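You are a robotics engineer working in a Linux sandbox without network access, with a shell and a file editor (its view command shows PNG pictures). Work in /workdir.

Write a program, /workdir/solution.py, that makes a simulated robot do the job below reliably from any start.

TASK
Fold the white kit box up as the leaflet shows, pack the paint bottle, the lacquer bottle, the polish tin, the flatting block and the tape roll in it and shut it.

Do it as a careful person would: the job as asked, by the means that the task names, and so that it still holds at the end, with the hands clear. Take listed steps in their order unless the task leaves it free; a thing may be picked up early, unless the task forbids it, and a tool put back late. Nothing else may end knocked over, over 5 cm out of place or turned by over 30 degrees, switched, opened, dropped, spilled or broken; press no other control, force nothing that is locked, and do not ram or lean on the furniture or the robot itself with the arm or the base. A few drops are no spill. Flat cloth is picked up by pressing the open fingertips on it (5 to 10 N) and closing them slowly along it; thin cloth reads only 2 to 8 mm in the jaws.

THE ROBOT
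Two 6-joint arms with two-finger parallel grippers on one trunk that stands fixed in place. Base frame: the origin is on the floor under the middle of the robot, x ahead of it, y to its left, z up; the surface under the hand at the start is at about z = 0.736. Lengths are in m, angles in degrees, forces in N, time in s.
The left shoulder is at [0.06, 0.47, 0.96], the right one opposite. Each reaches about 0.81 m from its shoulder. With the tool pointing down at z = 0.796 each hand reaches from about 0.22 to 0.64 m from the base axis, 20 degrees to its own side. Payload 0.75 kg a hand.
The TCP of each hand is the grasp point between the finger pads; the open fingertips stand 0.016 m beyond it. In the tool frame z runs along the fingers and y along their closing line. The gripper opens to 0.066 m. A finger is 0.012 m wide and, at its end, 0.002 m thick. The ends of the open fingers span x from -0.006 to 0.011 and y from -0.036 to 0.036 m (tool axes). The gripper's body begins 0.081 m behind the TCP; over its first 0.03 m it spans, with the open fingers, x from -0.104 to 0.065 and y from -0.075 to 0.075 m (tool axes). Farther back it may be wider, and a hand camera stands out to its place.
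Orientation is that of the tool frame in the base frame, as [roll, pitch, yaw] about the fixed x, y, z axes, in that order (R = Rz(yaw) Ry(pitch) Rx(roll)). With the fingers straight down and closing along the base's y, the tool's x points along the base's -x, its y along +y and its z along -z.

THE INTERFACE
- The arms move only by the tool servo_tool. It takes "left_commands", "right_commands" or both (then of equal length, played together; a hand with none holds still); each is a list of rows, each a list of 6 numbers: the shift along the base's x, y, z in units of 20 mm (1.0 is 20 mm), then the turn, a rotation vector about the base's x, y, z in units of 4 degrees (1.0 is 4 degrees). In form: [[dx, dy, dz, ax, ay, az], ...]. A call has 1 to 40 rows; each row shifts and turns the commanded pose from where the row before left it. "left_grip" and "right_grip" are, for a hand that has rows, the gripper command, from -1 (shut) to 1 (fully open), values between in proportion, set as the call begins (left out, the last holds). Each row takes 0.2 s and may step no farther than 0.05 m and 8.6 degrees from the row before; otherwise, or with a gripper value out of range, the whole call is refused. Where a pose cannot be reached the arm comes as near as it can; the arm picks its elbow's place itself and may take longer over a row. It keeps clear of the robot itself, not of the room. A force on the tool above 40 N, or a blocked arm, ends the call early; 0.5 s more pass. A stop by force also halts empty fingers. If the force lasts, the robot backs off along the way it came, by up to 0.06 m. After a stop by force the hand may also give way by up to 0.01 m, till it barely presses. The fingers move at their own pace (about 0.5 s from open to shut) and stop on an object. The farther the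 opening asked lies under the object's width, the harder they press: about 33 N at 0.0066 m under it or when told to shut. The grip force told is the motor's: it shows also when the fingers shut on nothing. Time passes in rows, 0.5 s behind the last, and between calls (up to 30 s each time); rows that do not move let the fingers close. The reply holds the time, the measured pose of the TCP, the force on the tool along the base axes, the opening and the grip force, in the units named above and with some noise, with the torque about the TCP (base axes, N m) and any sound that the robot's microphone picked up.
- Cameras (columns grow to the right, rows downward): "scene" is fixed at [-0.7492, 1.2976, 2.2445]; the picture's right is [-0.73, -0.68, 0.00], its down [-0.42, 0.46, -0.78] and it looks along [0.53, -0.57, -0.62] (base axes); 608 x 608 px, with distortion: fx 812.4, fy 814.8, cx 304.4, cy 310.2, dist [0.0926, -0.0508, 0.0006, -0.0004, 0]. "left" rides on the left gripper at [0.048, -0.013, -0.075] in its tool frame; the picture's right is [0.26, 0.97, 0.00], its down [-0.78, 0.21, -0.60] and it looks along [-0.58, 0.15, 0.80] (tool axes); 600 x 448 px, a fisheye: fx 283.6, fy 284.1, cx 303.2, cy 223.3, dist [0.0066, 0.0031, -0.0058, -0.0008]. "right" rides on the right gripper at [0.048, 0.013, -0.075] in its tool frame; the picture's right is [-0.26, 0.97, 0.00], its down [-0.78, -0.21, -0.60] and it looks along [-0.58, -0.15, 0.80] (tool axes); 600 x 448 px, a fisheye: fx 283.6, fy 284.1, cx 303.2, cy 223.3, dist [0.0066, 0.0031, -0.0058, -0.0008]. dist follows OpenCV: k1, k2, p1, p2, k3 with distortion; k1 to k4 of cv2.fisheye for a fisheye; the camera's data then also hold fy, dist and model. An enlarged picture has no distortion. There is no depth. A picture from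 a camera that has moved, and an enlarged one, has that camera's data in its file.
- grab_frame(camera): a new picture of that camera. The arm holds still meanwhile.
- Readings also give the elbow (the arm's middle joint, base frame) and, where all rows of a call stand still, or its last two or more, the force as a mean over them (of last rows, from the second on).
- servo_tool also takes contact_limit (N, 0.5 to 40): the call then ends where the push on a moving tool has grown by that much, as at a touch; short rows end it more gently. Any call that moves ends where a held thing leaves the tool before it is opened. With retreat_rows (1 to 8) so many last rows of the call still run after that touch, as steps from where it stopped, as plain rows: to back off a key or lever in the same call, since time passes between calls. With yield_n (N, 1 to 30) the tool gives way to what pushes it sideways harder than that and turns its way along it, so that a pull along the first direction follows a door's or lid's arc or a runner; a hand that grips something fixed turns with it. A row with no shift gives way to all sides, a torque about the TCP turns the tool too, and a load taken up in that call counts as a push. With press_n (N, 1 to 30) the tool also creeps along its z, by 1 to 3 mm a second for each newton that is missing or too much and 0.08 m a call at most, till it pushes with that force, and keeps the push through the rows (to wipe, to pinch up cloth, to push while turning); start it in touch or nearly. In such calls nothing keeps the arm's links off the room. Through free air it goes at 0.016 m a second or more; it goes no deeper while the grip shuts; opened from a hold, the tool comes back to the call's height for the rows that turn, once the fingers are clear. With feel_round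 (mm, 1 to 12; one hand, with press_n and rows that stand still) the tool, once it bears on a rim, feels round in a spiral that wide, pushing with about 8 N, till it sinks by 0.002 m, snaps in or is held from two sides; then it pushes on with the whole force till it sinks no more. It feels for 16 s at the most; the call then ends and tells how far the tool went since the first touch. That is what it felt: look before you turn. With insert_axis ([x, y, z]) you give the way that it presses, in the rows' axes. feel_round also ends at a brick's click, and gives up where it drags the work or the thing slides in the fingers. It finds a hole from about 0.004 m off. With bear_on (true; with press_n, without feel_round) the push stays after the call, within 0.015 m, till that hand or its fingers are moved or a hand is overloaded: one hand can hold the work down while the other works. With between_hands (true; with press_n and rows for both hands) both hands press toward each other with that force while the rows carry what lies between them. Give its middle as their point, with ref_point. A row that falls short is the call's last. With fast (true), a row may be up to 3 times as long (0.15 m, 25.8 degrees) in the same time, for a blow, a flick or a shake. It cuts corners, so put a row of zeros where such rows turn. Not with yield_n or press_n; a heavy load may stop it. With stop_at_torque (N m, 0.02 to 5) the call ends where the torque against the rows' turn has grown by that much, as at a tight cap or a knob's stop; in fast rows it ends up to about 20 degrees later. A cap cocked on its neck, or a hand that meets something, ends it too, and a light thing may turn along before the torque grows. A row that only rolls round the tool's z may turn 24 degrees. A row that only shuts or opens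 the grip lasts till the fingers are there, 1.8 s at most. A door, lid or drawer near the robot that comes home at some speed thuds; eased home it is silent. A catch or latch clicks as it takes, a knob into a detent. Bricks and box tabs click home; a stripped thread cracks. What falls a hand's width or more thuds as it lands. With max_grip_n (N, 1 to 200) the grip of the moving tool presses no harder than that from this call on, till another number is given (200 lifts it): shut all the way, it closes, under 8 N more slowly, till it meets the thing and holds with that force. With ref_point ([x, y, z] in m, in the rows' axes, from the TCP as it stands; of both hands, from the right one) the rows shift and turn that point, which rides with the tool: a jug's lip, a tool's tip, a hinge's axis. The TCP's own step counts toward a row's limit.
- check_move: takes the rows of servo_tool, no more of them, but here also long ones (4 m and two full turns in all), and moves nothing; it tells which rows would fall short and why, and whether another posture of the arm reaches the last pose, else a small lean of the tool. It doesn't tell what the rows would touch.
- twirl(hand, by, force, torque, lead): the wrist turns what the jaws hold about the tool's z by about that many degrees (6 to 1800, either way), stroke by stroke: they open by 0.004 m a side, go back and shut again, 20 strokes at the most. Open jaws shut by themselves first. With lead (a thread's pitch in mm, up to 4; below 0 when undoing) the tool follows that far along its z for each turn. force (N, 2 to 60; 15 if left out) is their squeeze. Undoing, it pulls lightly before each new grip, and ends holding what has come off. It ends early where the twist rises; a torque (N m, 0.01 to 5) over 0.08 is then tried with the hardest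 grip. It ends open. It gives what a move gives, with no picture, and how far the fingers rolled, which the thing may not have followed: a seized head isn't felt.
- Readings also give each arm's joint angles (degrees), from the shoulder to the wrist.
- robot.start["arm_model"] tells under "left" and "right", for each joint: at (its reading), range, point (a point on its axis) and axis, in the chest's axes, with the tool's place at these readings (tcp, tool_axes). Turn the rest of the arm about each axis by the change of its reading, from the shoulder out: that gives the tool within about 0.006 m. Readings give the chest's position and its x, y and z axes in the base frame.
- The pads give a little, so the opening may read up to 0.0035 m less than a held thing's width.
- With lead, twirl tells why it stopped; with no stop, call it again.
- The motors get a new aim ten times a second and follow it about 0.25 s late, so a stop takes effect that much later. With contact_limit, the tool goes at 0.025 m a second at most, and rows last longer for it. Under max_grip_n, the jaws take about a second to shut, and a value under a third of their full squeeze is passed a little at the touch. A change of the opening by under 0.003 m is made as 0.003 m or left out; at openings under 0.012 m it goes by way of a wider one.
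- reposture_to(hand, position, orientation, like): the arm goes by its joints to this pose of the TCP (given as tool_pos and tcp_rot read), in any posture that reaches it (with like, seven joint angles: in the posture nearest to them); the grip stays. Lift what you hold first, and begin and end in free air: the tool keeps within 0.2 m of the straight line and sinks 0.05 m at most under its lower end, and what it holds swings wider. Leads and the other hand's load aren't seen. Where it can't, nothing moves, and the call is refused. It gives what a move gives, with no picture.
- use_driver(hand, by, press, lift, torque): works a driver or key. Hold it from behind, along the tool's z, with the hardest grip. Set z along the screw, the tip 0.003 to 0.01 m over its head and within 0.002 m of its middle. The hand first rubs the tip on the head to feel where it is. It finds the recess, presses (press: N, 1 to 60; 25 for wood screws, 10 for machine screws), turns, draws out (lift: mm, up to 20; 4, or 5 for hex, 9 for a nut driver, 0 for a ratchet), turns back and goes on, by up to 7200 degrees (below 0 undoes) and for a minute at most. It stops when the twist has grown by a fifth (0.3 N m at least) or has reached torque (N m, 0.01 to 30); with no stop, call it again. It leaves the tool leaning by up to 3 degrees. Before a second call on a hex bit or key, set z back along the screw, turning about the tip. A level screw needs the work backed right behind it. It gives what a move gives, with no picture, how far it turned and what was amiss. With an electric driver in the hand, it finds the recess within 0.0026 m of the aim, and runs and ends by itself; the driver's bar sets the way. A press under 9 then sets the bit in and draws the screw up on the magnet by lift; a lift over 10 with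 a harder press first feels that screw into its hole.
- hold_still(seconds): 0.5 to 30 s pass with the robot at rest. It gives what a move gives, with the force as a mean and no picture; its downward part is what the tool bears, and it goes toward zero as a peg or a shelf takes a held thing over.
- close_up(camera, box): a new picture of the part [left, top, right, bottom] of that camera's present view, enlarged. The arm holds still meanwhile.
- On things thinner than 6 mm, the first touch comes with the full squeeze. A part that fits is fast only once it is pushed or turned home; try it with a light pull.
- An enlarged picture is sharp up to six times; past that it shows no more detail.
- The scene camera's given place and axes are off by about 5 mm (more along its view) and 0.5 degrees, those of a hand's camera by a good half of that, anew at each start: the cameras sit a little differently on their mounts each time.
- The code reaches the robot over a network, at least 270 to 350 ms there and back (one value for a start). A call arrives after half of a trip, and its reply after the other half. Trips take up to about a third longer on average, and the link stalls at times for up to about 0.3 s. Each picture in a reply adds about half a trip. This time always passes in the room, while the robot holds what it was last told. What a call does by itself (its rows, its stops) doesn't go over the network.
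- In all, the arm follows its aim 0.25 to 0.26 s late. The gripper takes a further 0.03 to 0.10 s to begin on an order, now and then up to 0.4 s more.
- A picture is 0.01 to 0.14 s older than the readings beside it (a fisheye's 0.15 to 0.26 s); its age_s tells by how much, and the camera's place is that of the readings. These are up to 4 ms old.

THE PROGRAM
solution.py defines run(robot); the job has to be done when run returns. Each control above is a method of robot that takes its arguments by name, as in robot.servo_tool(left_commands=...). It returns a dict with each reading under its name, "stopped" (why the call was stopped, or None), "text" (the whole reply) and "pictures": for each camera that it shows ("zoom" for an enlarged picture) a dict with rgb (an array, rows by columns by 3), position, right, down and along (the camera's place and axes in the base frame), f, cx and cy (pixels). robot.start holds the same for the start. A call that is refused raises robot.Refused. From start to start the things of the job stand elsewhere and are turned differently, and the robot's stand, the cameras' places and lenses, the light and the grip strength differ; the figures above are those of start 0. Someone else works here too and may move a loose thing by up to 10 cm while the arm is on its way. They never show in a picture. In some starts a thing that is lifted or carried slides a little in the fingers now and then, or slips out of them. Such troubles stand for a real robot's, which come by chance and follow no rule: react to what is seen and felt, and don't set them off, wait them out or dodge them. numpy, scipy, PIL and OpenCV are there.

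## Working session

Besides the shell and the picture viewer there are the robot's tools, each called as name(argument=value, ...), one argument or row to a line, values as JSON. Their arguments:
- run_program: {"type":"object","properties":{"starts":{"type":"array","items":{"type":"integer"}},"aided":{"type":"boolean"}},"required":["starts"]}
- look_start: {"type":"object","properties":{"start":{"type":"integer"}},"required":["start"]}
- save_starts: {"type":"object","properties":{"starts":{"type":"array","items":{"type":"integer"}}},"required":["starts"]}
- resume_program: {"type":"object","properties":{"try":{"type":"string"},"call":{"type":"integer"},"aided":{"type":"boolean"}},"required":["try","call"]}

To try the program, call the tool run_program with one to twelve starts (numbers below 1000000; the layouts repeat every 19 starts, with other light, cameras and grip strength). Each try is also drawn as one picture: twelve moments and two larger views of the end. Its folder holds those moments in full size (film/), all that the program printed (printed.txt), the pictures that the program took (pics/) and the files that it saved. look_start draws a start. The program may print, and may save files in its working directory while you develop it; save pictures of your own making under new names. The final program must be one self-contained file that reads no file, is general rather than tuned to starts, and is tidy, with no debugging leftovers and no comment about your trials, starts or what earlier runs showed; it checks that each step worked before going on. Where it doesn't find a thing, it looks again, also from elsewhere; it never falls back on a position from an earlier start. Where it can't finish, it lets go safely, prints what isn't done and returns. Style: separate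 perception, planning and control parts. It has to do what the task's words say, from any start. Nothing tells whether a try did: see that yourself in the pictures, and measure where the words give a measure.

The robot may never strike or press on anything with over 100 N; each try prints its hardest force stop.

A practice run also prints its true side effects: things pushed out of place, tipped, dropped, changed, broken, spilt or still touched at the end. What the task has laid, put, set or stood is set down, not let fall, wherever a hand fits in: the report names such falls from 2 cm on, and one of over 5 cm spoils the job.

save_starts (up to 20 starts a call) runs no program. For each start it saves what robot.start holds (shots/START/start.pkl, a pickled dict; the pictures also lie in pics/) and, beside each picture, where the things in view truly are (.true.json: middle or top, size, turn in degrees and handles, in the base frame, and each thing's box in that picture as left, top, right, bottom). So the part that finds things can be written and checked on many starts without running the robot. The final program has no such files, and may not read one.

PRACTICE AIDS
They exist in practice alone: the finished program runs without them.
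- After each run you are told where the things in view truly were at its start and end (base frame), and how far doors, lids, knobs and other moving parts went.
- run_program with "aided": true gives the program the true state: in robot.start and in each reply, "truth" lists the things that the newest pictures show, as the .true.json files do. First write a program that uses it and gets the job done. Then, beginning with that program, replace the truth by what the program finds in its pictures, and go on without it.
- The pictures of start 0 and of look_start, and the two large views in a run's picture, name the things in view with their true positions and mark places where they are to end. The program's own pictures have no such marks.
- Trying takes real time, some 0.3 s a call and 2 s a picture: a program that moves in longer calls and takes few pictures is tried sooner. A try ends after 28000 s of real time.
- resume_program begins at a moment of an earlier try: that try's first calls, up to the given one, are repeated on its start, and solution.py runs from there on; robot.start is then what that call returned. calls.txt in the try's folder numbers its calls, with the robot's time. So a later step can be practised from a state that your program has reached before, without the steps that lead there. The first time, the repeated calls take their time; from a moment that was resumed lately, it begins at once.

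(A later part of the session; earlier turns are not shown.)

```bash
cd /workdir && cat exp/head6.py exp/lib.py; echo ------; cat exp/e11.py; echo ------; cat exp/e15.py; echo ------; cat exp/e16.py; echo -----; cat dev/build.sh dev/show.sh
```

```text
from spy import CAL6
import pickle,os,glob
np.set_printoptions(precision=1,suppress=True,linewidth=200)
L,R='left','right'
sin=lambda a: np.sin(np.radians(a)); cos=lambda a: np.cos(np.radians(a))
KEEP=('command','lead','planned','goal','push','loaded')
class Ex:
    def __init__(s,robot):
        s.d=d=Spy(robot); s.m=m=Mover(d); s.folds={}; s.states=[]; s.n0=0
        s.scene=pickle.load(open('/workdir/shots/6/start.pkl','rb'))['pictures']['scene']
        for h in HANDS:
            o=np.radians(CAL6[h][0]); o[5]*=2
            m.arms[h].correction=lambda q,h=h,o=o: inverse(forward(h,q))@forward(h,q+o)
            m.arms[h].goal=m.arms[h].tip
        if RESUME:
            st=[x for x in pickle.load(open(glob.glob('/workdir/runs/%03d_*/states.pkl'%RESUME[0])[0],'rb')) if x['n']<=RESUME[1]][-1]
            for h in HANDS:
                for k in KEEP: setattr(m.arms[h],k,st[h][k])
                m.arms[h].width=st[h]['width']
            s.folds=st['folds']; s.n0=RESUME[1]; s.B=st['B']
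        else: s.setbox()
    def setbox(s):
        if DRY: return
        b=s.d.truth['white kit box']; yaw=b['yaw']
        s.B=pose(np.r_[np.array(b['centre'][:2])*1e3,741.8],turn(Z,yaw))
    def W(s,p,R,off=(0,0,0)): return s.B@pose(p,R)@pose(-np.array(off))
    def go(s,tag,ways=None,grips=None,**k):
        o=''
        if DRY: s.m.tag=tag; s.m.e=s
        try: s.m.move(ways,grips,**k)
        except Stopped: o='STOP'
        for h in sorted(set(ways or {})|set(grips or {})):
            a=s.m.arms[h]; o+=' %s %s e%s F%s w%.0f'%(h[0],apply(inverse(s.B),a.tip[:3,3]).round().astype(int),(s.B[:3,:3].T@gap(a.goal,a.tip)[0]).round().astype(int),a.force.round().astype(int),a.width)
        s.d.say(s.d.n+s.n0,tag,' '.join(o.split()),'|',s.d.angles())
        s.states.append(dict(n=s.d.n+s.n0,B=s.B,folds=dict(s.folds),**{h:{k:pickle.loads(pickle.dumps(getattr(s.m.arms[h],k))) for k in KEEP+('width',)} for h in HANDS}))
        if 'STOP' in o: s.zoom([0,0,0],200); raise SystemExit
    def now(s,n): return 99 if DRY else s.d.truth['white kit box '+n]['now']
    def zoom(s,p,half=130):
        s.d.zoom(apply(s.B,p),half,s.scene)
        if DRY: DRY(s,p)
    def grab(s,h): s.d.grab_frame(camera=h)
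    def above(s,h,z):
        g=s.m.arms[h].goal.copy(); g[2,3]=s.B[2,3]+z; return g
    def over(s,h,T,z=75,w=None,tag='over'):
        s.m.arms[h].loaded=False
        U=T.copy(); U[2,3]=s.B[2,3]+z; a=s.above(h,z); g=s.m.arms[h].goal; s.m.arms[h].goal=a; way=s.m.swing(h,U); s.m.arms[h].goal=g
        if w is None: s.go(tag,{h:[a]+way+[T]})
        else: s.m.move({h:a}); s.go(tag,{h:way+[T]},{h:w})
    def hold(s,h,p,Rm,F=20,z=75):
        H=lambda z: s.W(np.array(p)+Z*z,Rm)
        s.over(h,H(8),z,0); s.m.arms[h].loaded=True
        s.go('press',{h:[H(3),(H(3),-Z*F)]},speed=40)
DRY=None; RESUME=None
def run(robot):
    if DRY: Ex.B=pose((390,-50,741.8))
    e=Ex(robot)
    try: main(e)
    except SystemExit: pass
    finally: e.d.save(); pickle.dump(e.states,open('states.pkl','wb'))
def lift(e,h,name,hinge,out,r,lean,fr=8,top=45,w=60,roll=6,over=145,hold=14,od=9,skip=False,shift=35,under=None):
    """hinge: point on the crease; out: direction to the free edge; lean: tilt of the fingers along the crease"""
    W=e.W; A=e.m.arms[h]; hinge=np.array(hinge,float); lean=np.array(lean,float)
    RR=turn(np.cross(Z,out),roll)@aim(lean-Z,-lean if under is None else under); s=np.sign(RR[:,1]@out)
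    P=lambda d,z: W(hinge+out*d+Z*z,RR,(-6*np.sign(RR[2,0]),s*w/2,0)); F=lambda d,z: e.B[:3,:3]@(out*d+Z*z)
    for k in range(4):
        if skip: break
        e.setbox()
        e.over(h,P(r+11,6),75 if k==0 else 40,w); A.loaded=True
        e.go('in',{h:[P(r+7,-1.5),(P(r+7,-1.5),-Z*3),(P(r,-1.5),F(-fr,-5))]},speed=30)
        def arc(a):
            f=fr; t=min(3,0.2*a)
            return P(r*cos(a)-od*min(1,a/15)**0.5,r*sin(a)-1.5),F(-f*cos(a)-t*sin(a),-f*sin(a)+t*cos(a)+2)
        e.go('arc',{h:[arc(a) for a in (4,8,16,24,32,45,60) if a<=top]},speed=30)
        e.go('off',{h:P(r+12,r*0.6)})
        if e.now(name)>8: break
    else: raise RuntimeError(name)
    e.setbox()
    q=r-12; hinge-=unit(lean)*shift
    e.go('fold',{h:[P(r+8,4),P(q,6)]+[(P(q*cos(a),q*sin(a)),F(-3*sin(a),3*cos(a))) for a in (30,60,90,110,135,over)]},speed=60)
    e.d.hold_still(seconds=hold); e.zoom(hinge,150)
    e.go('free',{h:[P(0,q),P(q*0.7,q),P(q*0.7,75)]},speed=60)
    A.loaded=False
def park(e,h,u=0):
    s=1 if h==L else -1
    e.over(h,e.W([u,s*150,100],aim([0.1,-s*0.3,-1],s*Y)),100,tag='park')
def ear(e,h,s,t,top=150,hold=12):
    A=e.m.arms; w=38; r=44 if t<0 else 42
    def P(a,z=None,w=w):
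        n=np.array([-s*cos(a),-t*sin(a),0])
        if z is None: z=np.interp(a,[0,60,110,150],[12,13,16,10])
        near=s<0 and t<0
        first=np.array([0.03*(s<0),-t*(np.interp(a,[0,90],[0.15,0.4]) if near else 0.55),0])
        share=np.clip((a-60)/50 if s<0 else (a-100)/40,0,1)
        RE=aim(first*(1-share)+n*0.5*share-Z,turn(Z,s*t*np.interp(a,[105,150],[0,48]))@(t*Y))
        return e.W(np.array([s*(98-r*sin(a)),t*(83+r*cos(a)),z])-n*(1.5+6*abs(RE[:,0]@n)),RE,(0,s*t*w/2,0))
    e.setbox(); e.over(h,P(-40),75,w); A[h].loaded=True
    e.go('ear65',{h:[P(a) for a in (0,20,40,65)]},speed=60)
    e.go('ear110',{h:[P(a) for a in (90,110)]},speed=60)
    e.go('ear',{h:[P(a) for a in (125,138,top)]},speed=60)
    e.d.hold_still(seconds=hold); e.zoom([0,t*60,0],150)
    e.go('free',{h:[P(130),P(110),P(90),e.B@pose(Y*t*22)@inverse(e.B)@P(90),e.B@pose(Y*t*40)@inverse(e.B)@P(90,75)]})
    e.folds[('front','back')[t>0]+' ear'+'+-'[s<0]]=88
def front(e):
    h=R; A=e.m.arms[h]; W=e.W; w=50
    RR=aim([0,0.1,-1],-X); P=lambda v,z: W([0,v,z],RR,(0,-w/2,0)); F=lambda v,z: e.B[:3,:3]@[0,v,z]
    e.setbox(); e.over(h,P(-205,6),75,w); A.loaded=True
    e.go('in',{h:[P(-201,-1.5),(P(-201,-1.5),-Z*3),(P(-194.5,-1.5),F(8,-5))]},speed=30)
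    e.go('arc',{h:[(P(-141-53.5*cos(a)+7*min(1,a/15)**.5,53.5*sin(a)*1.2-1.5),F(8*cos(a),-8*sin(a)+min(3,.2*a)+2)) for a in (4,8,16,24,32,45)]},speed=30)
    e.go('off',{h:P(-208,30)}); e.zoom([0,-110,0],130)
def roll(e):
    h=R; A=e.m.arms[h]; W=e.W; e.setbox()
    def chainp(f,g,d=37): return np.array([0,-86.5-51.2*cos(f)-6.8*cos(f+g/2)-d*cos(f+g)-2*sin(f+g),51.2*sin(f)+6.8*sin(f+g/2)+d*sin(f+g)-2*cos(f+g)])
    B=lambda p,lean,w=0: W(p,aim([0,lean,-1],-X),(0,w/2+1,0))
    e.go('shut',{h:B([0,-210,25],0.5)},{h:0})
    e.go('under',{h:[B([0,-203,4],0.5),B([0,-185,6],0.5)]},speed=60)
    for f in (15,30,45,60,75,90): e.go('f%d'%f,{h:B(chainp(f,f),0.5 if f<70 else 0.3)},speed=60)
    e.zoom([0,-80,20],120)
    e.go('open',{h:B(chainp(90,90),0.1,56)},{h:56},speed=40)
    for g in (105,120,135): e.go('g%d'%g,{h:B(chainp(90,g,38)+Y*(g-90)/10,0.05,56)},speed=40)
    e.zoom([0,-80,20],120)
    for w in (44,32,22,14,0): e.go('w%d'%w,{h:W([0,-89+max(w,11)/2,20],aim([0,0.02,-1],-X))},{h:w},speed=30,rest=4)
    e.zoom([0,-80,20],120)
    e.go('open',None,{h:36},rest=4); e.go('up',{h:e.above(h,90)}); e.zoom([0,-80,20],120)
------
def main(e):
    W=e.W; A=e.m.arms
    e.zoom([0,-20,0],170)
    RL=aim([0.2,-0.6,-1],Y); RR=aim([0,0.6,-1],-Y)
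    e.hold(R,[0,-125,0],RR,8); e.hold(L,[-40,-5,0],RL,8)
    e.B=pose((416,-52,741.8))
    e.go('drag',{L:(W([-40,-5,3],RL),-Z*8),R:(W([0,-125,3],RR),-Z*8)},speed=40); e.setbox()
    e.go('press',{L:(A[L].tip,-Z*20),R:W([0,-150,30],RR)})
    park(e,R,120)
    lift(e,R,'right side',[96.5,-20,0],X,51,Y*0.6,roll=2); e.folds['side+']=83
    park(e,R,100); park(e,R,-120); e.setbox(); e.hold(L,[35,-5,0],aim([0.15,-0.7,-1],Y-X),z=55)
    lift(e,R,'left side',[-96.5,-20,0],-X,51,Y*0.2); e.folds['side-']=83
    park(e,R,-100); e.setbox(); e.hold(L,[0,68,0],aim([0.1,-0.65,-1],Y),z=55)
    for s in (-1,1): ear(e,R,s,-1)
    park(e,R); park(e,L); e.setbox(); e.hold(R,[0,-68,0],aim([0.05,0.65,-1],-Y))
    for s in (-1,1): ear(e,L,s,1)
    park(e,L); park(e,R); e.setbox(); e.hold(L,[0,64,0],aim([0.1,-0.6,-1],Y))
    e.zoom([0,-110,0],130)
    front(e); roll(e)
------
RESUME=(40,133)
def main(e):
    A=e.m.arms; W=e.W
    e.folds.update({'side+':90,'side-':90})
    e.go('off',{L:W([-55,-41,85],aim([0.25,-0.5,-1],Y))}); park(e,L); e.over(L,W([100,300,90],aim([0,-0.3,-1],-Y)),100)
    e.zoom([0,-80,20],120)
    e.go('shut',None,{R:0},rest=5); e.setbox()
    T=inverse(e.B)@A[R].tip; e.B=pose((390,-120,741.8))
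    e.go('drag',{R:e.B@T},speed=50); e.go('open',None,{R:40},rest=3)
    e.go('up',{R:e.above(R,80)}); e.setbox()
    RR=aim([0.15,0.7,-1],-Y)
    e.hold(R,[-20,203,0],RR,z=80); e.zoom([0,200,0],170)
    lift(e,L,'right lid wing',[92,260,0],X,42.5,-Y*0.2,over=165,shift=0,hold=8,w=50,under=-Y); e.folds['wing+']=90
    e.over(L,W([50,350,90],aim([0,-0.3,-1],-Y)),90); e.over(L,W([-100,350,90],aim([0,-0.3,-1],-Y)),90); e.setbox()
    e.hold(R,[45,203,0],RR,z=30)
    lift(e,L,'left lid wing',[-92,260,0],-X,42.5,-Y*0.2,over=165,shift=0,hold=8,w=50,under=-Y); e.folds['wing-']=90
    e.over(L,W([-80,350,90],aim([0,-0.3,-1],-Y)),90); e.setbox()
    e.hold(R,[0,190,0],RR,z=30)
    lift(e,L,'lid flap',[10,300.4,0],Y,41.6,X*0.1,over=165,shift=-45,hold=12,w=50); e.folds['flap']=90
    e.zoom([0,200,0],170)
------
RESUME=(42,199)
def main(e):
    A=e.m.arms; W=e.W; e.setbox()
    e.folds.update({'side+':90,'side-':90})
    def on(name,b,l,p,f=100): return apply(panel_poses(np.eye(4),{'back':b,'lid':l,'flap':f})[name],p)
    G=lambda b,l,f,T=0: (W(on('flap',b,l,[0,322,0],f),turn(X,b+l+f-90)@aim([0.05,0,-1],-X)),np.array([0,cos(b+l),sin(b+l)])*T)
    RR=aim([0.1,0.5,-1],-Y)
    e.hold(R,[0,20,0],RR,16)
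    e.go('lift',{L:[G(*a) for a in ((8,5,80),(20,15,60,4),(40,22,35,6))]},speed=80)
    e.go('lift',{L:[G(*a) for a in ((60,27,15,7),)]},speed=80)
    e.folds.update(back=80,lid=10,flap=0)
    e.go('lift',{L:[G(*a) for a in ((70,25,0,7),)]},speed=80); e.d.hold_still(seconds=6); e.zoom([0,100,100],200)
    e.folds.update(back=25,lid=0,flap=100)
    e.go('lower',{L:[G(45,10,45),G(25,0,95),G(20,0,103)]},speed=80)
    e.go('open',None,{L:30},rest=4); e.go('back',{L:A[L].goal@pose(-Z*35)}); e.zoom([0,100,100],200)
    RL=lambda lean: aim([0.05,-lean,-1],-X)
    T=lambda b,l,lean,r=150,w=0,d=3: W(on('lid',b,l,[0,137.4+r,-d]),RL(lean),(0,-w/2,0))
    K=lambda b,l,o=0: W(on('lid',b,l,[0,302,-1.5])+Y*o,RL(1.1),(0,-14,-30))
    e.over(L,K(20,0,45),150,0); A[L].loaded=True
    e.setbox(); e.hold(R,[0,-84,50],aim([0.1,0.8,-1],-Y),15)
    for b,l in ((20,0),(40,10),(55,20)): e.go('p%d'%(b+l),{L:K(b,l)},speed=80)
    e.zoom([0,100,50],200)
    for b,l,r in ((62,30,120),(65,30,70),(68,30,40)): e.go('p%d'%(b+l),{L:T(b,l,1.2,r)},speed=60)
    e.go('open',{L:T(80,35,1.2,35,50)},{L:50},speed=60)
    for b,l,lean in ((90,45,1.2),(90,60,1.0),(90,70,0.8)): e.go('p%d'%(b+l),{L:T(b,l,lean,35,50)},speed=60)
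    e.zoom([0,0,30],150)
    for b,l,lean in ((90,80,0.7),(90,92,0.6),(90,100,0.6)): e.go('p%d'%(b+l),{L:(T(b,l,lean,39,50),-Z*4)},speed=40)
    e.zoom([0,0,30],150); e.d.hold_still(seconds=12)
    e.go('up',{L:pose(Y*60)@e.above(L,150)},speed=40); e.zoom([0,0,30],150)
-----
#!/bin/bash
# build.sh experiment.py : parts + head6 + lib + experiment -> solution.py ; also dev/core.py
cd /workdir; cat src/[a-y]*.py > dev/core.py
(cat dev/core.py; echo; echo "import sys; sys.path.insert(0,'/workdir/dev')"; echo "from spy import Spy"; cat exp/head6.py exp/lib.py $1) > solution.py
python3 -m py_compile solution.py
#!/bin/bash
# show.sh [cols size] : log and pictures of the newest run
R=$(ls -d /workdir/runs/* | tail -1); cut -c1-240 $R/log.txt | sed -E "s/ (${DROP:-zzz})=[-0-9.]+//g"
python3 /workdir/dev/mont.py /tmp/m.png ${1:-3} ${2:-500} $(ls $R/pics/*.png | grep -v /000_)
```

View /workdir/start0/pics/000_scene.png

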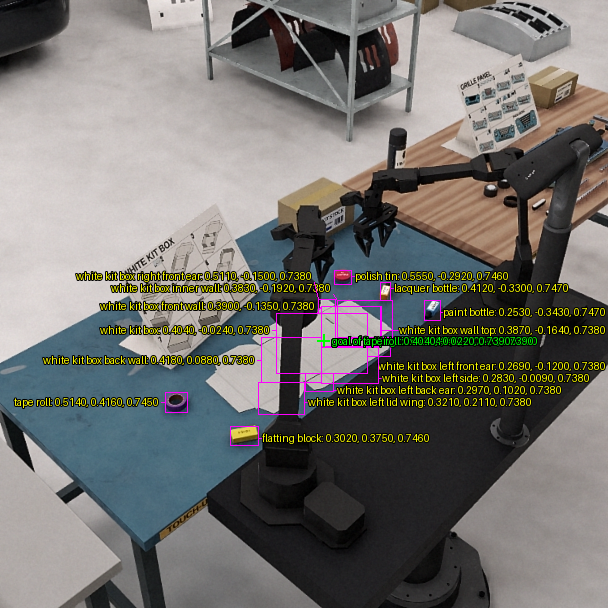

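```bash
cd /workdir && cat dev/spy.py dev/dry.py dev/solid.py; cat exp/e14.py exp/e13.py exp/e12.py; ls pics shots/6 shots/6/pics; ls runs | tail -12
```

```text
import pickle, numpy as np, time
class Spy:
    """wraps the robot: logs every call"""
    def __init__(s,robot):
        s._r=robot; s.start=robot.start; s.Refused=robot.Refused; s.log=[]; s.truth={}; s.last=robot.start; s.f=open('log.txt','w'); s.n=0; s.t0=time.time()
        s._note('start',{},robot.start)
    def say(s,*a): print(*a,file=s.f,flush=True)
    def _note(s,name,kw,r):
        if 'left_tool_pos' in r: s.last=r
        s.fresh=[t['name'] for t in r.get('truth',[])]
        for t in r.get('truth',[]): s.truth[t['name']]=t
        s.log.append(dict(call=name,kw=kw,reply={k:v for k,v in r.items() if k!='pictures'},last={k:v for k,v in s.last.items() if k not in('pictures','truth','text')},pics=r.get('pictures')))
        extra=[l for l in r['text'].split('\n') if not l.startswith(('left_','right_','left j','right j','chest','time','stops so far'))]
        if name in('servo_tool','hold_still') and (extra or r['stopped']): s.say('   #',s.n,r['stopped'],extra)
    def __getattr__(s,name):
        def call(**kw):
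            r=getattr(s._r,name)(**kw); s.n+=1; s._note(name,kw,r); return r
        return call
    def save(s): pickle.dump(s.log,open('log.pkl','wb'))
    def angles(s):
        if 'white kit box' not in s.truth: return ''
        b=s.truth['white kit box']
        if 'white kit box lid' in s.fresh and 'white kit box back wall' not in s.fresh:
            p=(np.array(s.truth['white kit box lid']['pivot'])-b['centre'])*1e3; y=np.radians(b['yaw'])
            s.truth['white kit box back wall']={'now':np.degrees(np.arctan2(p[2],p[1]*np.cos(y)-p[0]*np.sin(y)-86.5))}; s.fresh.append('white kit box back wall')
        return ' '.join('%s=%.1f'%(''.join(w[0] for w in n[14:].split()) if n[14:]!='lid' else 'lid',s.truth[n]['now']) for n in sorted(s.fresh) if 'now' in s.truth[n] and abs(s.truth[n]['now'])>=0.25)+' box %s %d %d'%(np.round(np.array(b['centre'])*1000).astype(int).tolist(),b['yaw'],b['tilt'])
    def zoom(s,p,half,c):
        q=np.array(p)/1e3-c['position']; z=q@c['along']
        x=q@c['right']/z*c['f']+c['cx']; y=q@c['down']/z*c['f']+c['cy']; h=min(300,half/1e3/z*c['f'])
        x=np.clip(x,h,607-h); y=np.clip(y,h,607-h)
        return s.close_up(camera='scene',box=[int(x-h),int(y-h),int(x+h),int(y+h)])
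CAL6={'left':([-1.69,0.62,-0.44,3.85,-0.82,0.75],[5.77,-0.47,-7.55,-0.38,0.23,0.77]),'right':([1.07,0.2,-0.12,-2.92,-0.56,0.14],[-1.11,1.85,1.91,-0.31,0.07,0.04])}
"""kinematic dry run of solution.py: reach and collision check; pictures at each zoom -> /tmp/d.png"""
import sys,os,pickle,json,numpy as np
sys.path.insert(0,'/workdir/dev')
from solid import *
S=6
class Fake:
    class Refused(Exception): pass
    def __init__(s):
        s.start=pickle.load(open(f'/workdir/shots/{S}/start.pkl','rb'))
        s.start['truth']=json.load(open(f'/workdir/shots/{S}/pics/000_scene.true.json'))['things']
        s.r=dict(s.start); s.r['text']=''; s.r['stopped']=None
    def __getattr__(s,n): return lambda **k: s.r
os.makedirs('/tmp/dry',exist_ok=True); os.chdir('/tmp/dry')
g={}; exec(open('/workdir/solution.py').read(),g)
def move(self,ways=None,grips=None,**k):
    ways={h:[p[0] if isinstance(p,tuple) else p for p in (w if isinstance(w,list) else [w])] for h,w in (ways or {}).items()}
    for h,w in (grips or {}).items(): self.arms[h].width=w
    bad={}; e=getattr(self,'e',None)
    def note(k,v):
        bad[k]=min(bad.get(k,1e9),round(float(v)))
    for i in range(max(map(len,ways.values()),default=0)):
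        n=int(max(np.linalg.norm(gap(self.arms[h].goal,w[i])[0]) for h,w in ways.items() if i<len(w))/25)+1
        for t in np.arange(1,n+1)/n:
            T={h:blend(a.goal,ways[h][i],t) if i<len(ways.get(h,[])) else a.goal for h,a in self.arms.items()}
            so={h:arm_solids(h,T[h],self.arms[h].width) for h in HANDS}
            for h in ways:
                d=np.degrees(joints_for(h,T[h]))
                if d[1]>66: note(h[0]+' -q2',-d[1])
                if d[2]<15: note(h[0]+' q3',d[2])
                if d[4]<18: note(h[0]+' q5',d[4])
                if d[4]>120: note(h[0]+' -q5',-d[4])
                if abs(d[5])>168: note(h[0]+' -q6',-abs(d[5]))
                for a,p in so[h].items():
                    if a in('upper',): continue
                    v=dist(p,boxp((-200,170),(-700,700),(700,830)))
                    if v<15: note(h[0]+' '+a+'/slab',v)
                    if a[0]!='f' or a=='fore':
                        if p[:,2].min()<755: note(h[0]+' '+a+'/table',p[:,2].min()-740)
                        for b,q in (box_solids(e.B,e.folds).items() if e else ()):
                            v=dist(p,q)
                            if v<10: note(h[0]+' '+a+'/'+b,v)
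            for a,p in so['left'].items():
                for b,q in so['right'].items():
                    v=dist(p,q)
                    if v<18: note('l %s/r %s'%(a,b),v)
        for h in ways:
            a=self.arms[h]; a.goal=T[h]; a.q=a.solve(T[h]); a.reading=forward(h,a.q); a.force=np.degrees(a.q)[[1,3,4,5]]
    if bad: print('!!',getattr(self,'tag',''),bad)
pics=[]
def shot(e,p):
    so=[(q,(235,235,235)) for q in box_solids(e.B,e.folds).values()]
    for h,c in (('left',(60,150,60)),('right',(60,60,180))): so+=[(q,c) for q in arm_solids(h,e.m.arms[h].goal,e.m.arms[h].width).values()]
    pics.append(render(so,apply(e.B,p)+Z*40,[-1,0.15,-0.45],0.8,360))
g['Mover'].move=move; g['DRY']=shot if 'p' in sys.argv else (lambda e,p:0)
g['run'](Fake())
if 'v' in sys.argv: print('\n'.join(l.split('|')[0] for l in open('log.txt').read().split('\n')))
if pics:
    pics+=[pics[0]*0]*(-len(pics)%4); cv2.imwrite('/tmp/d.png',np.vstack([np.hstack(pics[i:i+4]) for i in range(0,len(pics),4)]))
"""convex model of gripper+arm, distance checks and a simple renderer (dev only)"""
import sys; sys.path.insert(0,'/workdir/dev')
from core import *
from scipy.spatial import ConvexHull
def boxp(x,y,z): return np.array([[a,b,c] for a in x for b in y for c in z],float)
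def finger(s,w):
    p=np.vstack([boxp((-5.5,5.5),(0,2.3),(0,)),boxp((-26,22),(4,27),(-66,)),boxp((-26,22),(6,33),(-97,))])
    p[:,1]=s*(p[:,1]+w/2); return p
def gripper(h,w):
    cy=-13 if h=='left' else 13
    return {'f+':finger(1,w),'f-':finger(-1,w),
     'rail':np.vstack([boxp((-24,18),(-75,75),(-90,-112)),boxp((-36,30),(-20,20),(-90,-112))]),
     'body':boxp((-40,15),(-22,22),(-110,-160)),
     'mount':np.vstack([boxp((-102,),(-24,24),(-100,)),boxp((-118,),(-24,24),(-124,)),boxp((-62,),(-24,24),(-120,)),boxp((-75,-40),(-24,24),(-152,))]),
     'cam':boxp((36,62),(cy-12,cy+12),(-86,-112)),
     'wrist':boxp((-28,24),(-26,26),(-160,-240))}
def rod(a,b,r):
    d=unit(b-a); e=unit(np.cross(d,Z+0.01)); f=np.cross(d,e)
    return np.array([p+r*(np.cos(t)*e+np.sin(t)*f) for p in (a,b) for t in np.arange(6)*np.pi/3])
def arm_solids(h,T,w):
    d={k:apply(T,p) for k,p in gripper(h,w).items()}
    _,pts,_=chain(h,joints_for(h,T)); d['fore']=rod(pts[2],pts[3],32); d['upper']=rod(pts[1],pts[2],30)
    return d
def box_solids(B,folds):
    P=panel_poses(B,folds)
    return {n:apply(P[n],np.vstack([np.c_[PANELS[n][3],np.full(len(PANELS[n][3]),z)] for z in (-1.5,1.5)])) for n in PANELS}
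def dist(a,b,it=60):
    """Gilbert's distance between convex hulls (0 if overlapping)"""
    x=a.mean(0)-b.mean(0); best=-1e9
    for _ in range(it):
        n=np.linalg.norm(x)
        if n<0.05: return 0.
        s=a[np.argmin(a@x)]-b[np.argmax(b@x)]; best=max(best,s@x/n)
        if n-best<0.3 or best>40: break
        d=s-x; x=x+d*np.clip(-x@d/(d@d),0,1)
    return max(best,0) if best>40 else n
def faces(p):
    H=ConvexHull(p); out={}
    for s,e in zip(H.simplices,H.equations): out.setdefault(tuple(np.round(e,3)),[]).append(s)
    return out
def render(solids,centre,d,scale=1.2,size=400):
    """orthographic z-buffer picture; solids = [(points, colour)]"""
    d=unit(d); r=unit(np.cross(d,Z)) if abs(d[2])<0.99 else -Y; dn=np.cross(d,r); M=np.stack([r,dn,d],1)
    img=np.full((size,size,3),(150,110,70),np.uint8); zb=np.full((size,size),1e9,np.float32); ids=np.zeros((size,size),np.int32); k=0
    yy,xx=np.mgrid[:size,:size]
    for p,col in solids:
        q=(p-centre)@M*scale; q[:,:2]+=size/2
        for e,tris in faces(q).items():
            if e[2]>-1e-2: continue
            m=np.zeros((size,size),np.uint8); k+=1
            for t in tris: cv2.fillConvexPoly(m,np.round(q[t,:2]*16).astype(np.int32),1,shift=4)
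            zs=q[np.ravel(tris),2]
            z=np.clip(-(e[0]*xx+e[1]*yy+e[3])/e[2],zs.min(),zs.max()); m=(m>0)&(z<zb)
            zb[m]=z[m]; ids[m]=k; img[m]=np.clip(np.array(col)*(0.65+0.35*abs(np.dot(e[:3],unit([0.3,0.6,0.7])))),0,255)
    return img
if __name__=='__main__':
    import pickle
    from spy import CAL6
    log=pickle.load(open('/workdir/runs/027_start6/log.pkl','rb')); out=[]
    for l in log:
        if l['call']=='close_up':
            v=View(l['pics']['zoom']); a=Arm('right',l['last']); o=np.radians(CAL6['right'][0]); T=forward('right',a.q+o)
            im=(v.rgb[...,::-1]/255)**0.5*255; im=im.astype(np.uint8).copy(); print(np.degrees(a.q))
            for p in gripper('right',a.width).values():
                cv2.polylines(im,[cv2.convexHull(v.project(apply(T,p)).astype(np.int32))],True,(0,0,255),1)
            out.append(im)
    cv2.imwrite('/tmp/m.png',np.hstack(out[:2]))
    print([j['range'] for j in log[0]['reply']['arm_model']['right']['joints']] if 'joints' in log[0]['reply']['arm_model']['right'] else log[0]['reply']['arm_model']['right'])
RESUME=(38,123)
def main(e):
    h=R; A=e.m.arms[h]; W=e.W
    e.zoom([0,-80,20],120)
    for w in (22,22,34,34,46):
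        e.go('open',None,{h:w},rest=5)
        e.go('shut',None,{h:0},rest=6)
    e.zoom([0,-80,20],120)
    e.d.hold_still(seconds=15); e.go('w',None,{h:0},rest=2)
    RL=aim([0.25,-0.5,-1],Y)
    for f in (24,27): e.go('press',{L:(W([-55,-81,53],RL),-Z*f)},rest=3,speed=30)
    e.zoom([0,-80,20],120); e.grab(R)
RESUME=(32,47)
def main(e):
    W=e.W; A=e.m.arms
    e.zoom([0,-60,0],150)
    for s in (-1,1): ear(e,R,s,-1)
    park(e,R); park(e,L); e.setbox(); e.hold(R,[0,-68,0],aim([0.05,0.65,-1],-Y))
    for s in (-1,1): ear(e,L,s,1)
    park(e,L); park(e,R); e.setbox(); e.hold(L,[0,64,0],aim([0.1,-0.6,-1],Y))
    e.zoom([0,-110,0],130)
    front(e); roll(e)
RESUME=(28,24)
def main(e):
    W=e.W; A=e.m.arms[R]; h=R
    e.zoom([-60,-20,0],150)
    hinge=np.array([-96.5,-12,0]); out=-X; r=51; w=60
    e.go('press',{L:(e.m.arms[L].goal,-Z*20)})
    for lean,roll,fr,od,top in ((0.22,10,8,6,11),(0.22,10,8,0,11),(0.02,10,8,6,11),(0.02,2,8,6,11),(0.22,2,8,6,11),(0.1,5,4,3,11),(0.1,5,12,10,11),(0.1,5,8,12,50)):
        e.d.say('TRY',lean,roll,fr,od)
        lean=Y*lean
        RR=turn(np.cross(Z,out),roll)@aim(lean-Z,-lean); s=np.sign(RR[:,1]@out)
        P=lambda d,z: W(hinge+out*d+Z*z,RR,(6,s*w/2,0)); F=lambda d,z: e.B[:3,:3]@(out*d+Z*z)
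        e.setbox()
        e.over(h,P(r+11,6),40,w); A.loaded=True
        e.go('in',{h:[P(r+7,-1.5),(P(r+7,-1.5),-Z*3),(P(r,-1.5),F(-fr,-5))]},speed=30)
        def arc(a):
            t=min(3,0.2*a)
            return P(r*cos(a)-od*(a/top)**0.5,r*sin(a)-1.5),F(-fr*cos(a)-t*sin(a),-fr*sin(a)+t*cos(a)+2)
        for a in (4,8,11,20,30,40,50):
            if a<=top: e.go('a%d'%a,{h:arc(a)},speed=30)
        e.go('off',{h:P(r+12,r*0.6)})
pics:

shots/6:
pics
start.pkl

shots/6/pics:
000_left.json
000_left.png
000_left.true.json
000_right.json
000_right.png
000_right.true.json
000_scene.json
000_scene.png
000_scene.true.json
035_start6
036_start6
037_start6
038_start6
039_start6
040_start6
041_start6
042_start6
043_start6
044_start6
045_start6
046_start6
```

```bash
cd /workdir && for r in 041 045 046; do echo == $r; cut -c1-230 runs/${r}_start6/log.txt | tail -14; done; python3 - <<'E'
import json
t=json.load(open('/workdir/shots/6/pics/000_scene.true.json'))
print(json.dumps(t)[:5000])
E
```

```text
== 041
172 in l [-109 255 2] e[1 1 0] F[-16 10 11] w51 | lbe=87.5 llw=1.1 ls=88.9 rbe=88.3 rlw=97.9 rs=88.9 box [394, -123, 742] 0 0
173 arc l [-87 254 35] e[2 0 3] F[-10 3 -4] w51 | lbe=87.5 llw=57.2 ls=88.9 rbe=88.3 rlw=97.9 rs=88.9 box [394, -124, 742] -1 0
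174 off l [-121 256 30] e[1 2 1] F[ 8 -8 -7] w50 | lbe=87.5 llw=26.1 ls=88.9 rbe=88.3 rlw=97.9 rs=88.9 box [394, -124, 742] -1 0
175 fold l [-39 254 10] e[-2 0 -2] F[-8 6 7] w50 | lbe=87.5 llw=167.4 ls=88.9 rbe=88.3 rlw=97.9 rs=88.9 box [394, -124, 742] -1 0
178 free l [-89 254 80] e[0 0 1] F[ 1 0 -8] w50 | iw=99.9 lbe=87.4 llw=100.5 ls=88.9 rbe=88.3 rlw=97.9 rs=88.9 box [394, -124, 742] -1 0
179 over l [-79 351 92] e[1 1 2] F[ 8 -7 -5] w50 | iw=99.9 lbe=87.4 llw=100.5 ls=88.9 rbe=88.3 rlw=97.9 rs=88.8 box [394, -124, 742] -1 0
181 over r [ 3 194 14] e[3 4 6] F[2 2 4] w0 | iw=99.9 lbe=87.4 llw=100.5 ls=88.9 rbe=88.3 rlw=97.9 rs=88.8 box [392, -126, 742] 0 0
182 press r [ 1 191 6] e[1 1 3] F[10 10 26] w0 | iw=99.9 lbe=87.4 llw=100.5 ls=88.9 rbe=88.3 rlw=97.9 rs=88.8 box [392, -126, 742] 0 0
184 over l [ 14 329 8] e[-2 1 -1] F[ 1 -2 4] w50 | iw=99.9 lbe=87.4 llw=100.5 ls=88.9 rbe=88.3 rlw=97.9 rs=88.8 box [392, -126, 742] 0 0
185 in l [ 15 316 0] e[-1 -1 -1] F[-12 16 9] w51 | iw=99.9 lbe=87.4 llw=100.5 ls=88.9 rbe=88.3 rlw=97.9 rs=88.8 box [392, -126, 742] 0 0
186 arc l [ 16 295 38] e[ 0 -1 7] F[-9 14 5] w51 | iw=99.9 lbe=87.4 llw=100.5 ls=88.8 lf=59.7 rbe=88.3 rlw=97.9 rs=88.8 box [391, -127, 742] -1 0
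187 off l [ 17 328 28] e[ 1 -1 0] F[11 -8 -6] w50 | iw=99.9 lbe=87.4 llw=100.5 ls=88.8 lf=29.7 rbe=88.3 rlw=97.9 rs=88.8 box [391, -127, 742] -1 0
188 fold l [ 64 246 11] e[ 3 -1 0] F[-10 9 6] w50 | iw=99.9 lbe=87.4 llw=100.4 ls=88.8 lf=164.7 rbe=88.3 rlw=97.9 rs=88.8 box [391, -127, 742] -1 0
191 free l [ 63 295 78] e[ 2 -1 0] F[-1 -1 -8] w50 | lbe=87.4 llw=100.4 ls=88.8 lf=99.6 rbe=88.3 rlw=97.9 rs=88.8 box [391, -127, 742] -1 0
== 045
201 over r [-1 19 6] e[-1 -1 -2] F[ -9 -10 6] w0 | fw=89.5 iw=99.9 lbe=87.3 ls=88.8 lid=0.9 lf=93.7 rbe=88.2 rs=88.8 wt=79.1 box [401, -31, 742] 0 0
202 press r [ 0 20 5] e[0 0 2] F[-1 0 22] w0 | fw=89.5 iw=99.9 lbe=87.3 ls=88.8 lid=0.9 lf=93.6 rbe=88.2 rs=88.8 wt=79.1 box [401, -31, 742] 0 0
203 lift l [ 3 200 199] e[3 0 1] F[-14 10 -7] w2 | bw=49.3 fw=89.5 iw=99.9 lbe=87.3 ls=88.8 lid=10.1 lf=37.8 rbe=88.2 rs=88.8 wt=79.1 box [402, -31, 742] 0 0
204 lift l [ 1 115 231] e[ 1 -1 3] F[-16 19 -14] w2 | bw=75.3 fw=89.5 iw=99.9 lbe=88.4 ls=88.8 lid=7.8 lf=18.7 rbe=88.4 rs=88.8 wt=79.1 box [402, -31, 742] 0 0
205 lift l [ 1 86 234] e[ 1 -2 2] F[-3 6 2] w2 | bw=81.0 fw=89.5 iw=99.9 lbe=88.9 ls=88.8 lid=11.3 lf=2.8 rbe=88.9 rs=88.8 wt=79.1 box [402, -31, 742] 0 0
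208 lower l [ 2 275 93] e[ 2 -1 2] F[ 5 -5 3] w2 | bw=21.4 fw=89.5 iw=99.9 lbe=87.6 ls=88.8 lid=-0.9 lf=101.2 rbe=88.6 rs=88.8 box [402, -31, 742] 0 0
209 open l [ 1 277 92] e[1 1 1] F[ 2 -1 4] w30 | bw=22.3 fw=89.5 iw=99.9 lbe=87.6 ls=88.8 lid=-0.9 lf=78.8 rbe=88.6 rs=88.8 box [402, -31, 742] 0 0
210 back l [ 0 259 121] e[2 2 1] F[ 1 2 -6] w30 | bw=31.2 fw=89.5 iw=99.9 lbe=87.6 ls=88.8 lid=-0.9 lf=75.1 rbe=88.6 rs=88.8 box [402, -31, 742] 0 0
213 over l [ 0 326 40] e[-1 4 -1] F[-10 5 6] w3 | bw=5.1 fw=89.5 iw=100.0 lbe=87.4 ls=88.8 lf=65.7 rbe=88.5 rs=88.8 wt=79.1 box [397, -22, 742] -1 0
215 over r [ -1 -84 59] e[-1 0 1] F[1 1 5] w0 | bw=6.8 fw=89.5 iw=100.0 llw=100.4 ls=88.8 lid=-3.7 lf=43.3 rlw=97.9 rs=88.8 wt=79.1 box [400, -36, 742] -1 0
216 press r [ -1 -85 52] e[-1 -1 -1] F[ 9 5 19] w0 | bw=6.8 fw=89.7 iw=98.4 llw=100.4 ls=88.8 lid=-3.5 lf=42.8 rlw=97.9 rs=88.8 wt=80.7 box [400, -36, 742] -1 0
   # 18 stopped in row 4 (left hand): the held thing left the tool; the commanded pose is now the measured one ['stopped in row 4 (left hand): the held thing left the tool; the commanded pose is now the measured one']
217 p20 STOP l [ 0 277 41] e[0 0 0] F[-1 1 0] w0 | bw=2.2 fw=89.6 iw=97.7 llw=100.4 ls=88.8 lid=-3.0 lf=104.4 rlw=97.9 rs=88.8 wt=81.4 box [400, -36, 742] -1 0
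== 046
219 over r [ 2 -82 62] e[2 2 4] F[-2 -1 5] w0 | bw=1.1 fw=89.5 iw=97.7 llw=100.4 ls=88.8 lid=-2.6 lf=97.7 rbe=88.4 rlw=97.9 rs=88.8 wt=81.4 box [400, -41, 743] -1 1
220 press r [ 1 -83 57] e[1 1 4] F[ 6 3 18] w0 | bw=2.2 fw=89.5 iw=97.7 lbe=87.3 llw=100.4 ls=88.8 lid=-2.6 lf=97.5 rlw=97.9 rs=88.8 wt=81.4 box [400, -41, 742] -1 0
221 away l [ 2 340 48] e[ 6 -1 7] F[ 9 -2 -9] w0 | bw=2.2 fw=89.5 iw=97.7 lbe=87.3 llw=100.4 ls=88.8 lid=-2.6 lf=46.6 rlw=97.9 rs=88.8 wt=81.4 box [400, -41, 742] -1 0
224 x l [ 2 340 48] e[ 6 -1 7] F[ 9 -1 -9] w0 | bw=2.3 fw=89.5 iw=97.7 lbe=87.3 llw=100.4 ls=88.8 lid=-2.6 lf=46.5 rlw=97.9 rs=88.8 wt=81.4 box [400, -41, 742] -1 0
225 low l [ 4 330 14] e[4 0 6] F[-9 4 5] w0 | bw=2.3 fw=89.5 iw=97.7 lbe=87.3 llw=100.4 ls=88.8 lid=-2.6 lf=46.5 rlw=97.9 rs=88.8 wt=81.4 box [400, -41, 742] -1 0
226 low l [ 5 298 13] e[5 3 5] F[-9 6 5] w0 | bw=2.2 fw=89.6 iw=97.7 lbe=87.3 llw=100.4 ls=88.8 lid=-2.5 lf=86.1 rlw=97.9 rs=88.8 wt=81.4 box [400, -41, 742] -1 0
227 p20 l [ 6 277 48] e[5 1 6] F[10 0 -8] w0 | bw=3.4 fw=89.7 iw=97.6 llw=100.4 ls=88.8 lid=-1.6 lf=112.4 rlw=97.9 rs=88.8 wt=81.5 box [401, -41, 742] -1 0
228 rel l [ 5 273 36] e[ 4 -12 23] F[-21 1 32] w0 | bw=2.3 fw=89.5 iw=97.6 llw=100.4 ls=88.8 lid=-2.4 lf=95.4 rlw=97.9 rs=88.8 wt=81.5 box [401, -41, 742] -1 0
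229 p35 l [ 5 250 98] e[ 4 -1 7] F[ 0 0 -8] w0 | bw=2.3 fw=90.1 iw=97.6 llw=100.4 ls=88.8 lid=-2.4 lf=46.5 rlw=97.9 rs=88.8 wt=81.5 box [401, -41, 742] -1 0
230 rel l [ 4 284 19] e[ 3 -1 6] F[-7 0 6] w0 | bw=2.3 fw=90.1 iw=97.6 llw=100.4 ls=88.8 lid=-2.4 lf=46.5 rlw=97.9 rs=88.8 wt=81.5 box [401, -41, 742] -1 0
231 p50 l [ 6 212 141] e[ 5 -1 7] F[ 1 2 -8] w0 | bw=2.3 fw=90.1 iw=97.6 llw=100.4 ls=88.8 lid=-2.4 lf=46.5 rlw=97.9 rs=88.8 wt=81.5 box [401, -41, 742] -1 0
232 rel l [ 5 283 19] e[ 4 -2 6] F[-9 0 5] w0 | bw=2.3 fw=90.1 iw=97.6 llw=100.4 ls=88.8 lid=-2.4 lf=46.5 rlw=97.9 rs=88.8 wt=81.5 box [401, -41, 742] -1 0
233 p65 l [ 5 166 174] e[4 0 9] F[-6 5 -1] w0 | bw=2.3 fw=90.1 iw=97.6 lbe=87.3 ls=88.8 lid=-2.4 rbe=88.4 rlw=97.9 rs=88.8 wt=81.5 box [401, -41, 742] -1 0
234 rel l [ 4 284 18] e[ 3 -1 5] F[-2 0 4] w0 | bw=2.3 fw=90.1 iw=97.6 llw=100.3 ls=88.8 lid=-2.4 lf=46.5 rlw=97.9 rs=88.8 wt=81.5 box [401, -41, 742] -1 0
{"time_s": 0.0, "things": [{"name": "white kit box", "centre": [0.39, -0.05, 0.742], "size": [0.193, 0.173, 0.003], "yaw": 0.0, "tilt": 0, "foot_top_z": [0.74, 0.743], "box": [236, 283, 379, 365]}, {"name": "paint bottle", "centre": [0.35, -0.336, 0.751], "size": [0.076, 0.024, 0.022], "yaw": -85.0, "tilt": 0, "foot_top_z": [0.74, 0.762], "box": [327, 413, 363, 458]}, {"name": "white kit box inside", "top": [0.39, -0.049, 0.743], "size": [0.166, 0.136], "yaw": 0.0}, {"name": "lacquer bottle", "centre": [0.384, -0.455, 0.751], "size": [0.076, 0.024, 0.022], "yaw": -91.0, "tilt": 0, "foot_top_z": [0.74, 0.762], "box": [385, 465, 422, 518]}, {"name": "polish tin", "centre": [0.49, -0.34, 0.75], "size": [0.051, 0.051, 0.02], "yaw": 131.0, "tilt": 0, "foot_top_z": [0.74, 0.76], "box": [420, 399, 456, 433]}, {"name": "flatting block", "centre": [0.283, 0.336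, 0.75], "size": [0.064, 0.032, 0.02], "yaw": -37.0, "tilt": 0, "foot_top_z": [0.74, 0.76], "box": [173, 209, 209, 230]}, {"name": "tape roll", "centre": [0.444, 0.369, 0.749], "size": [0.054, 0.054, 0.018], "yaw": 100.0, "tilt": 0, "foot_top_z": [0.74, 0.758], "box": [249, 190, 275, 210]}, {"name": "white kit box back wall", "centre": [0.39, 0.062, 0.742], "moves": "turns", "axis": [1.0, 0.0, 0.0], "pivot": [0.39, 0.036, 0.742], "now": -0.0, "shut_open": [90.0, 0.0], "box": [228, 268, 339, 303]}, {"name": "white kit box left back ear", "centre": [0.268, 0.062, 0.742], "handles": [[0.279, 0.083, 0.742]], "moves": "turns", "axis": [1.0, 0.0, 0.0], "pivot": [0.268, 0.033, 0.742], "now": 0.0, "shut_open": [90.0, 0.0], "box": [204, 287, 235, 309]}, {"name": "white kit box lid", "centre": [0.39, 0.169, 0.742], "moves": "turns", "axis": [1.0, 0.0, 0.0], "pivot": [0.39, 0.087, 0.742], "now": 0.0, "shut_open": [90.0, 0.0], "box": [208, 226, 327, 287]}, {"name": "white kit box left lid wing", "centre": [0.279, 0.172, 0.742], "handles": [[0.263, 0.184, 0.742]], "moves": "turns", "axis": [0.0, 1.0, 0.0], "pivot": [0.298, 0.169, 0.742], "now": 0.0, "shut_open": [90.0, 0.0], "box": [189, 243, 230, 287]}, {"name": "white kit box left side", "centre": [0.268, -0.05, 0.742], "moves": "turns", "axis": [0.0, 1.0, 0.0], "pivot": [0.294, -0.05, 0.742], "now": 0.0, "shut_open": [90.0, 0.0], "box": [208, 305, 265, 370]}, {"name": "white kit box right back ear", "centre": [0.512, 0.061, 0.742], "handles": [[0.508, 0.083, 0.742]], "moves": "turns", "axis": [1.0, 0.0, 0.0], "pivot": [0.513, 0.033, 0.742], "now": 0.0, "shut_open": [90.0, 0.0], "box": [330, 263, 364, 283]}, {"name": "white kit box right lid wing", "centre": [0.502, 0.172, 0.742], "handles": [[0.517, 0.184, 0.742]], "moves": "turns",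 "axis": [0.0, -1.0, 0.0], "pivot": [0.482, 0.169, 0.742], "now": 0.0, "shut_open": [90.0, 0.0], "box": [300, 228, 338, 268]}, {"name": "white kit box left front ear", "centre": [0.268, -0.163, 0.742], "handles": [[0.278, -0.185, 0.742]], "moves": "turns", "axis": [-1.0, 0.0, 0.0], "pivot": [0.267, -0.133, 0.742], "now": -0.0, "shut_open": [90.0, 0.0], "box": [235, 362, 274, 393]}, {"name": "white kit box right side", "centre": [0.512, -0.05, 0.742], "moves": "turns", "axis": [0.0, -1.0, 0.0], "pivot": [0.487, -0.05, 0.742], "now": 0.0, "shut_open": [90.0, 0.0], "box": [340, 279, 406, 339]}]}
```

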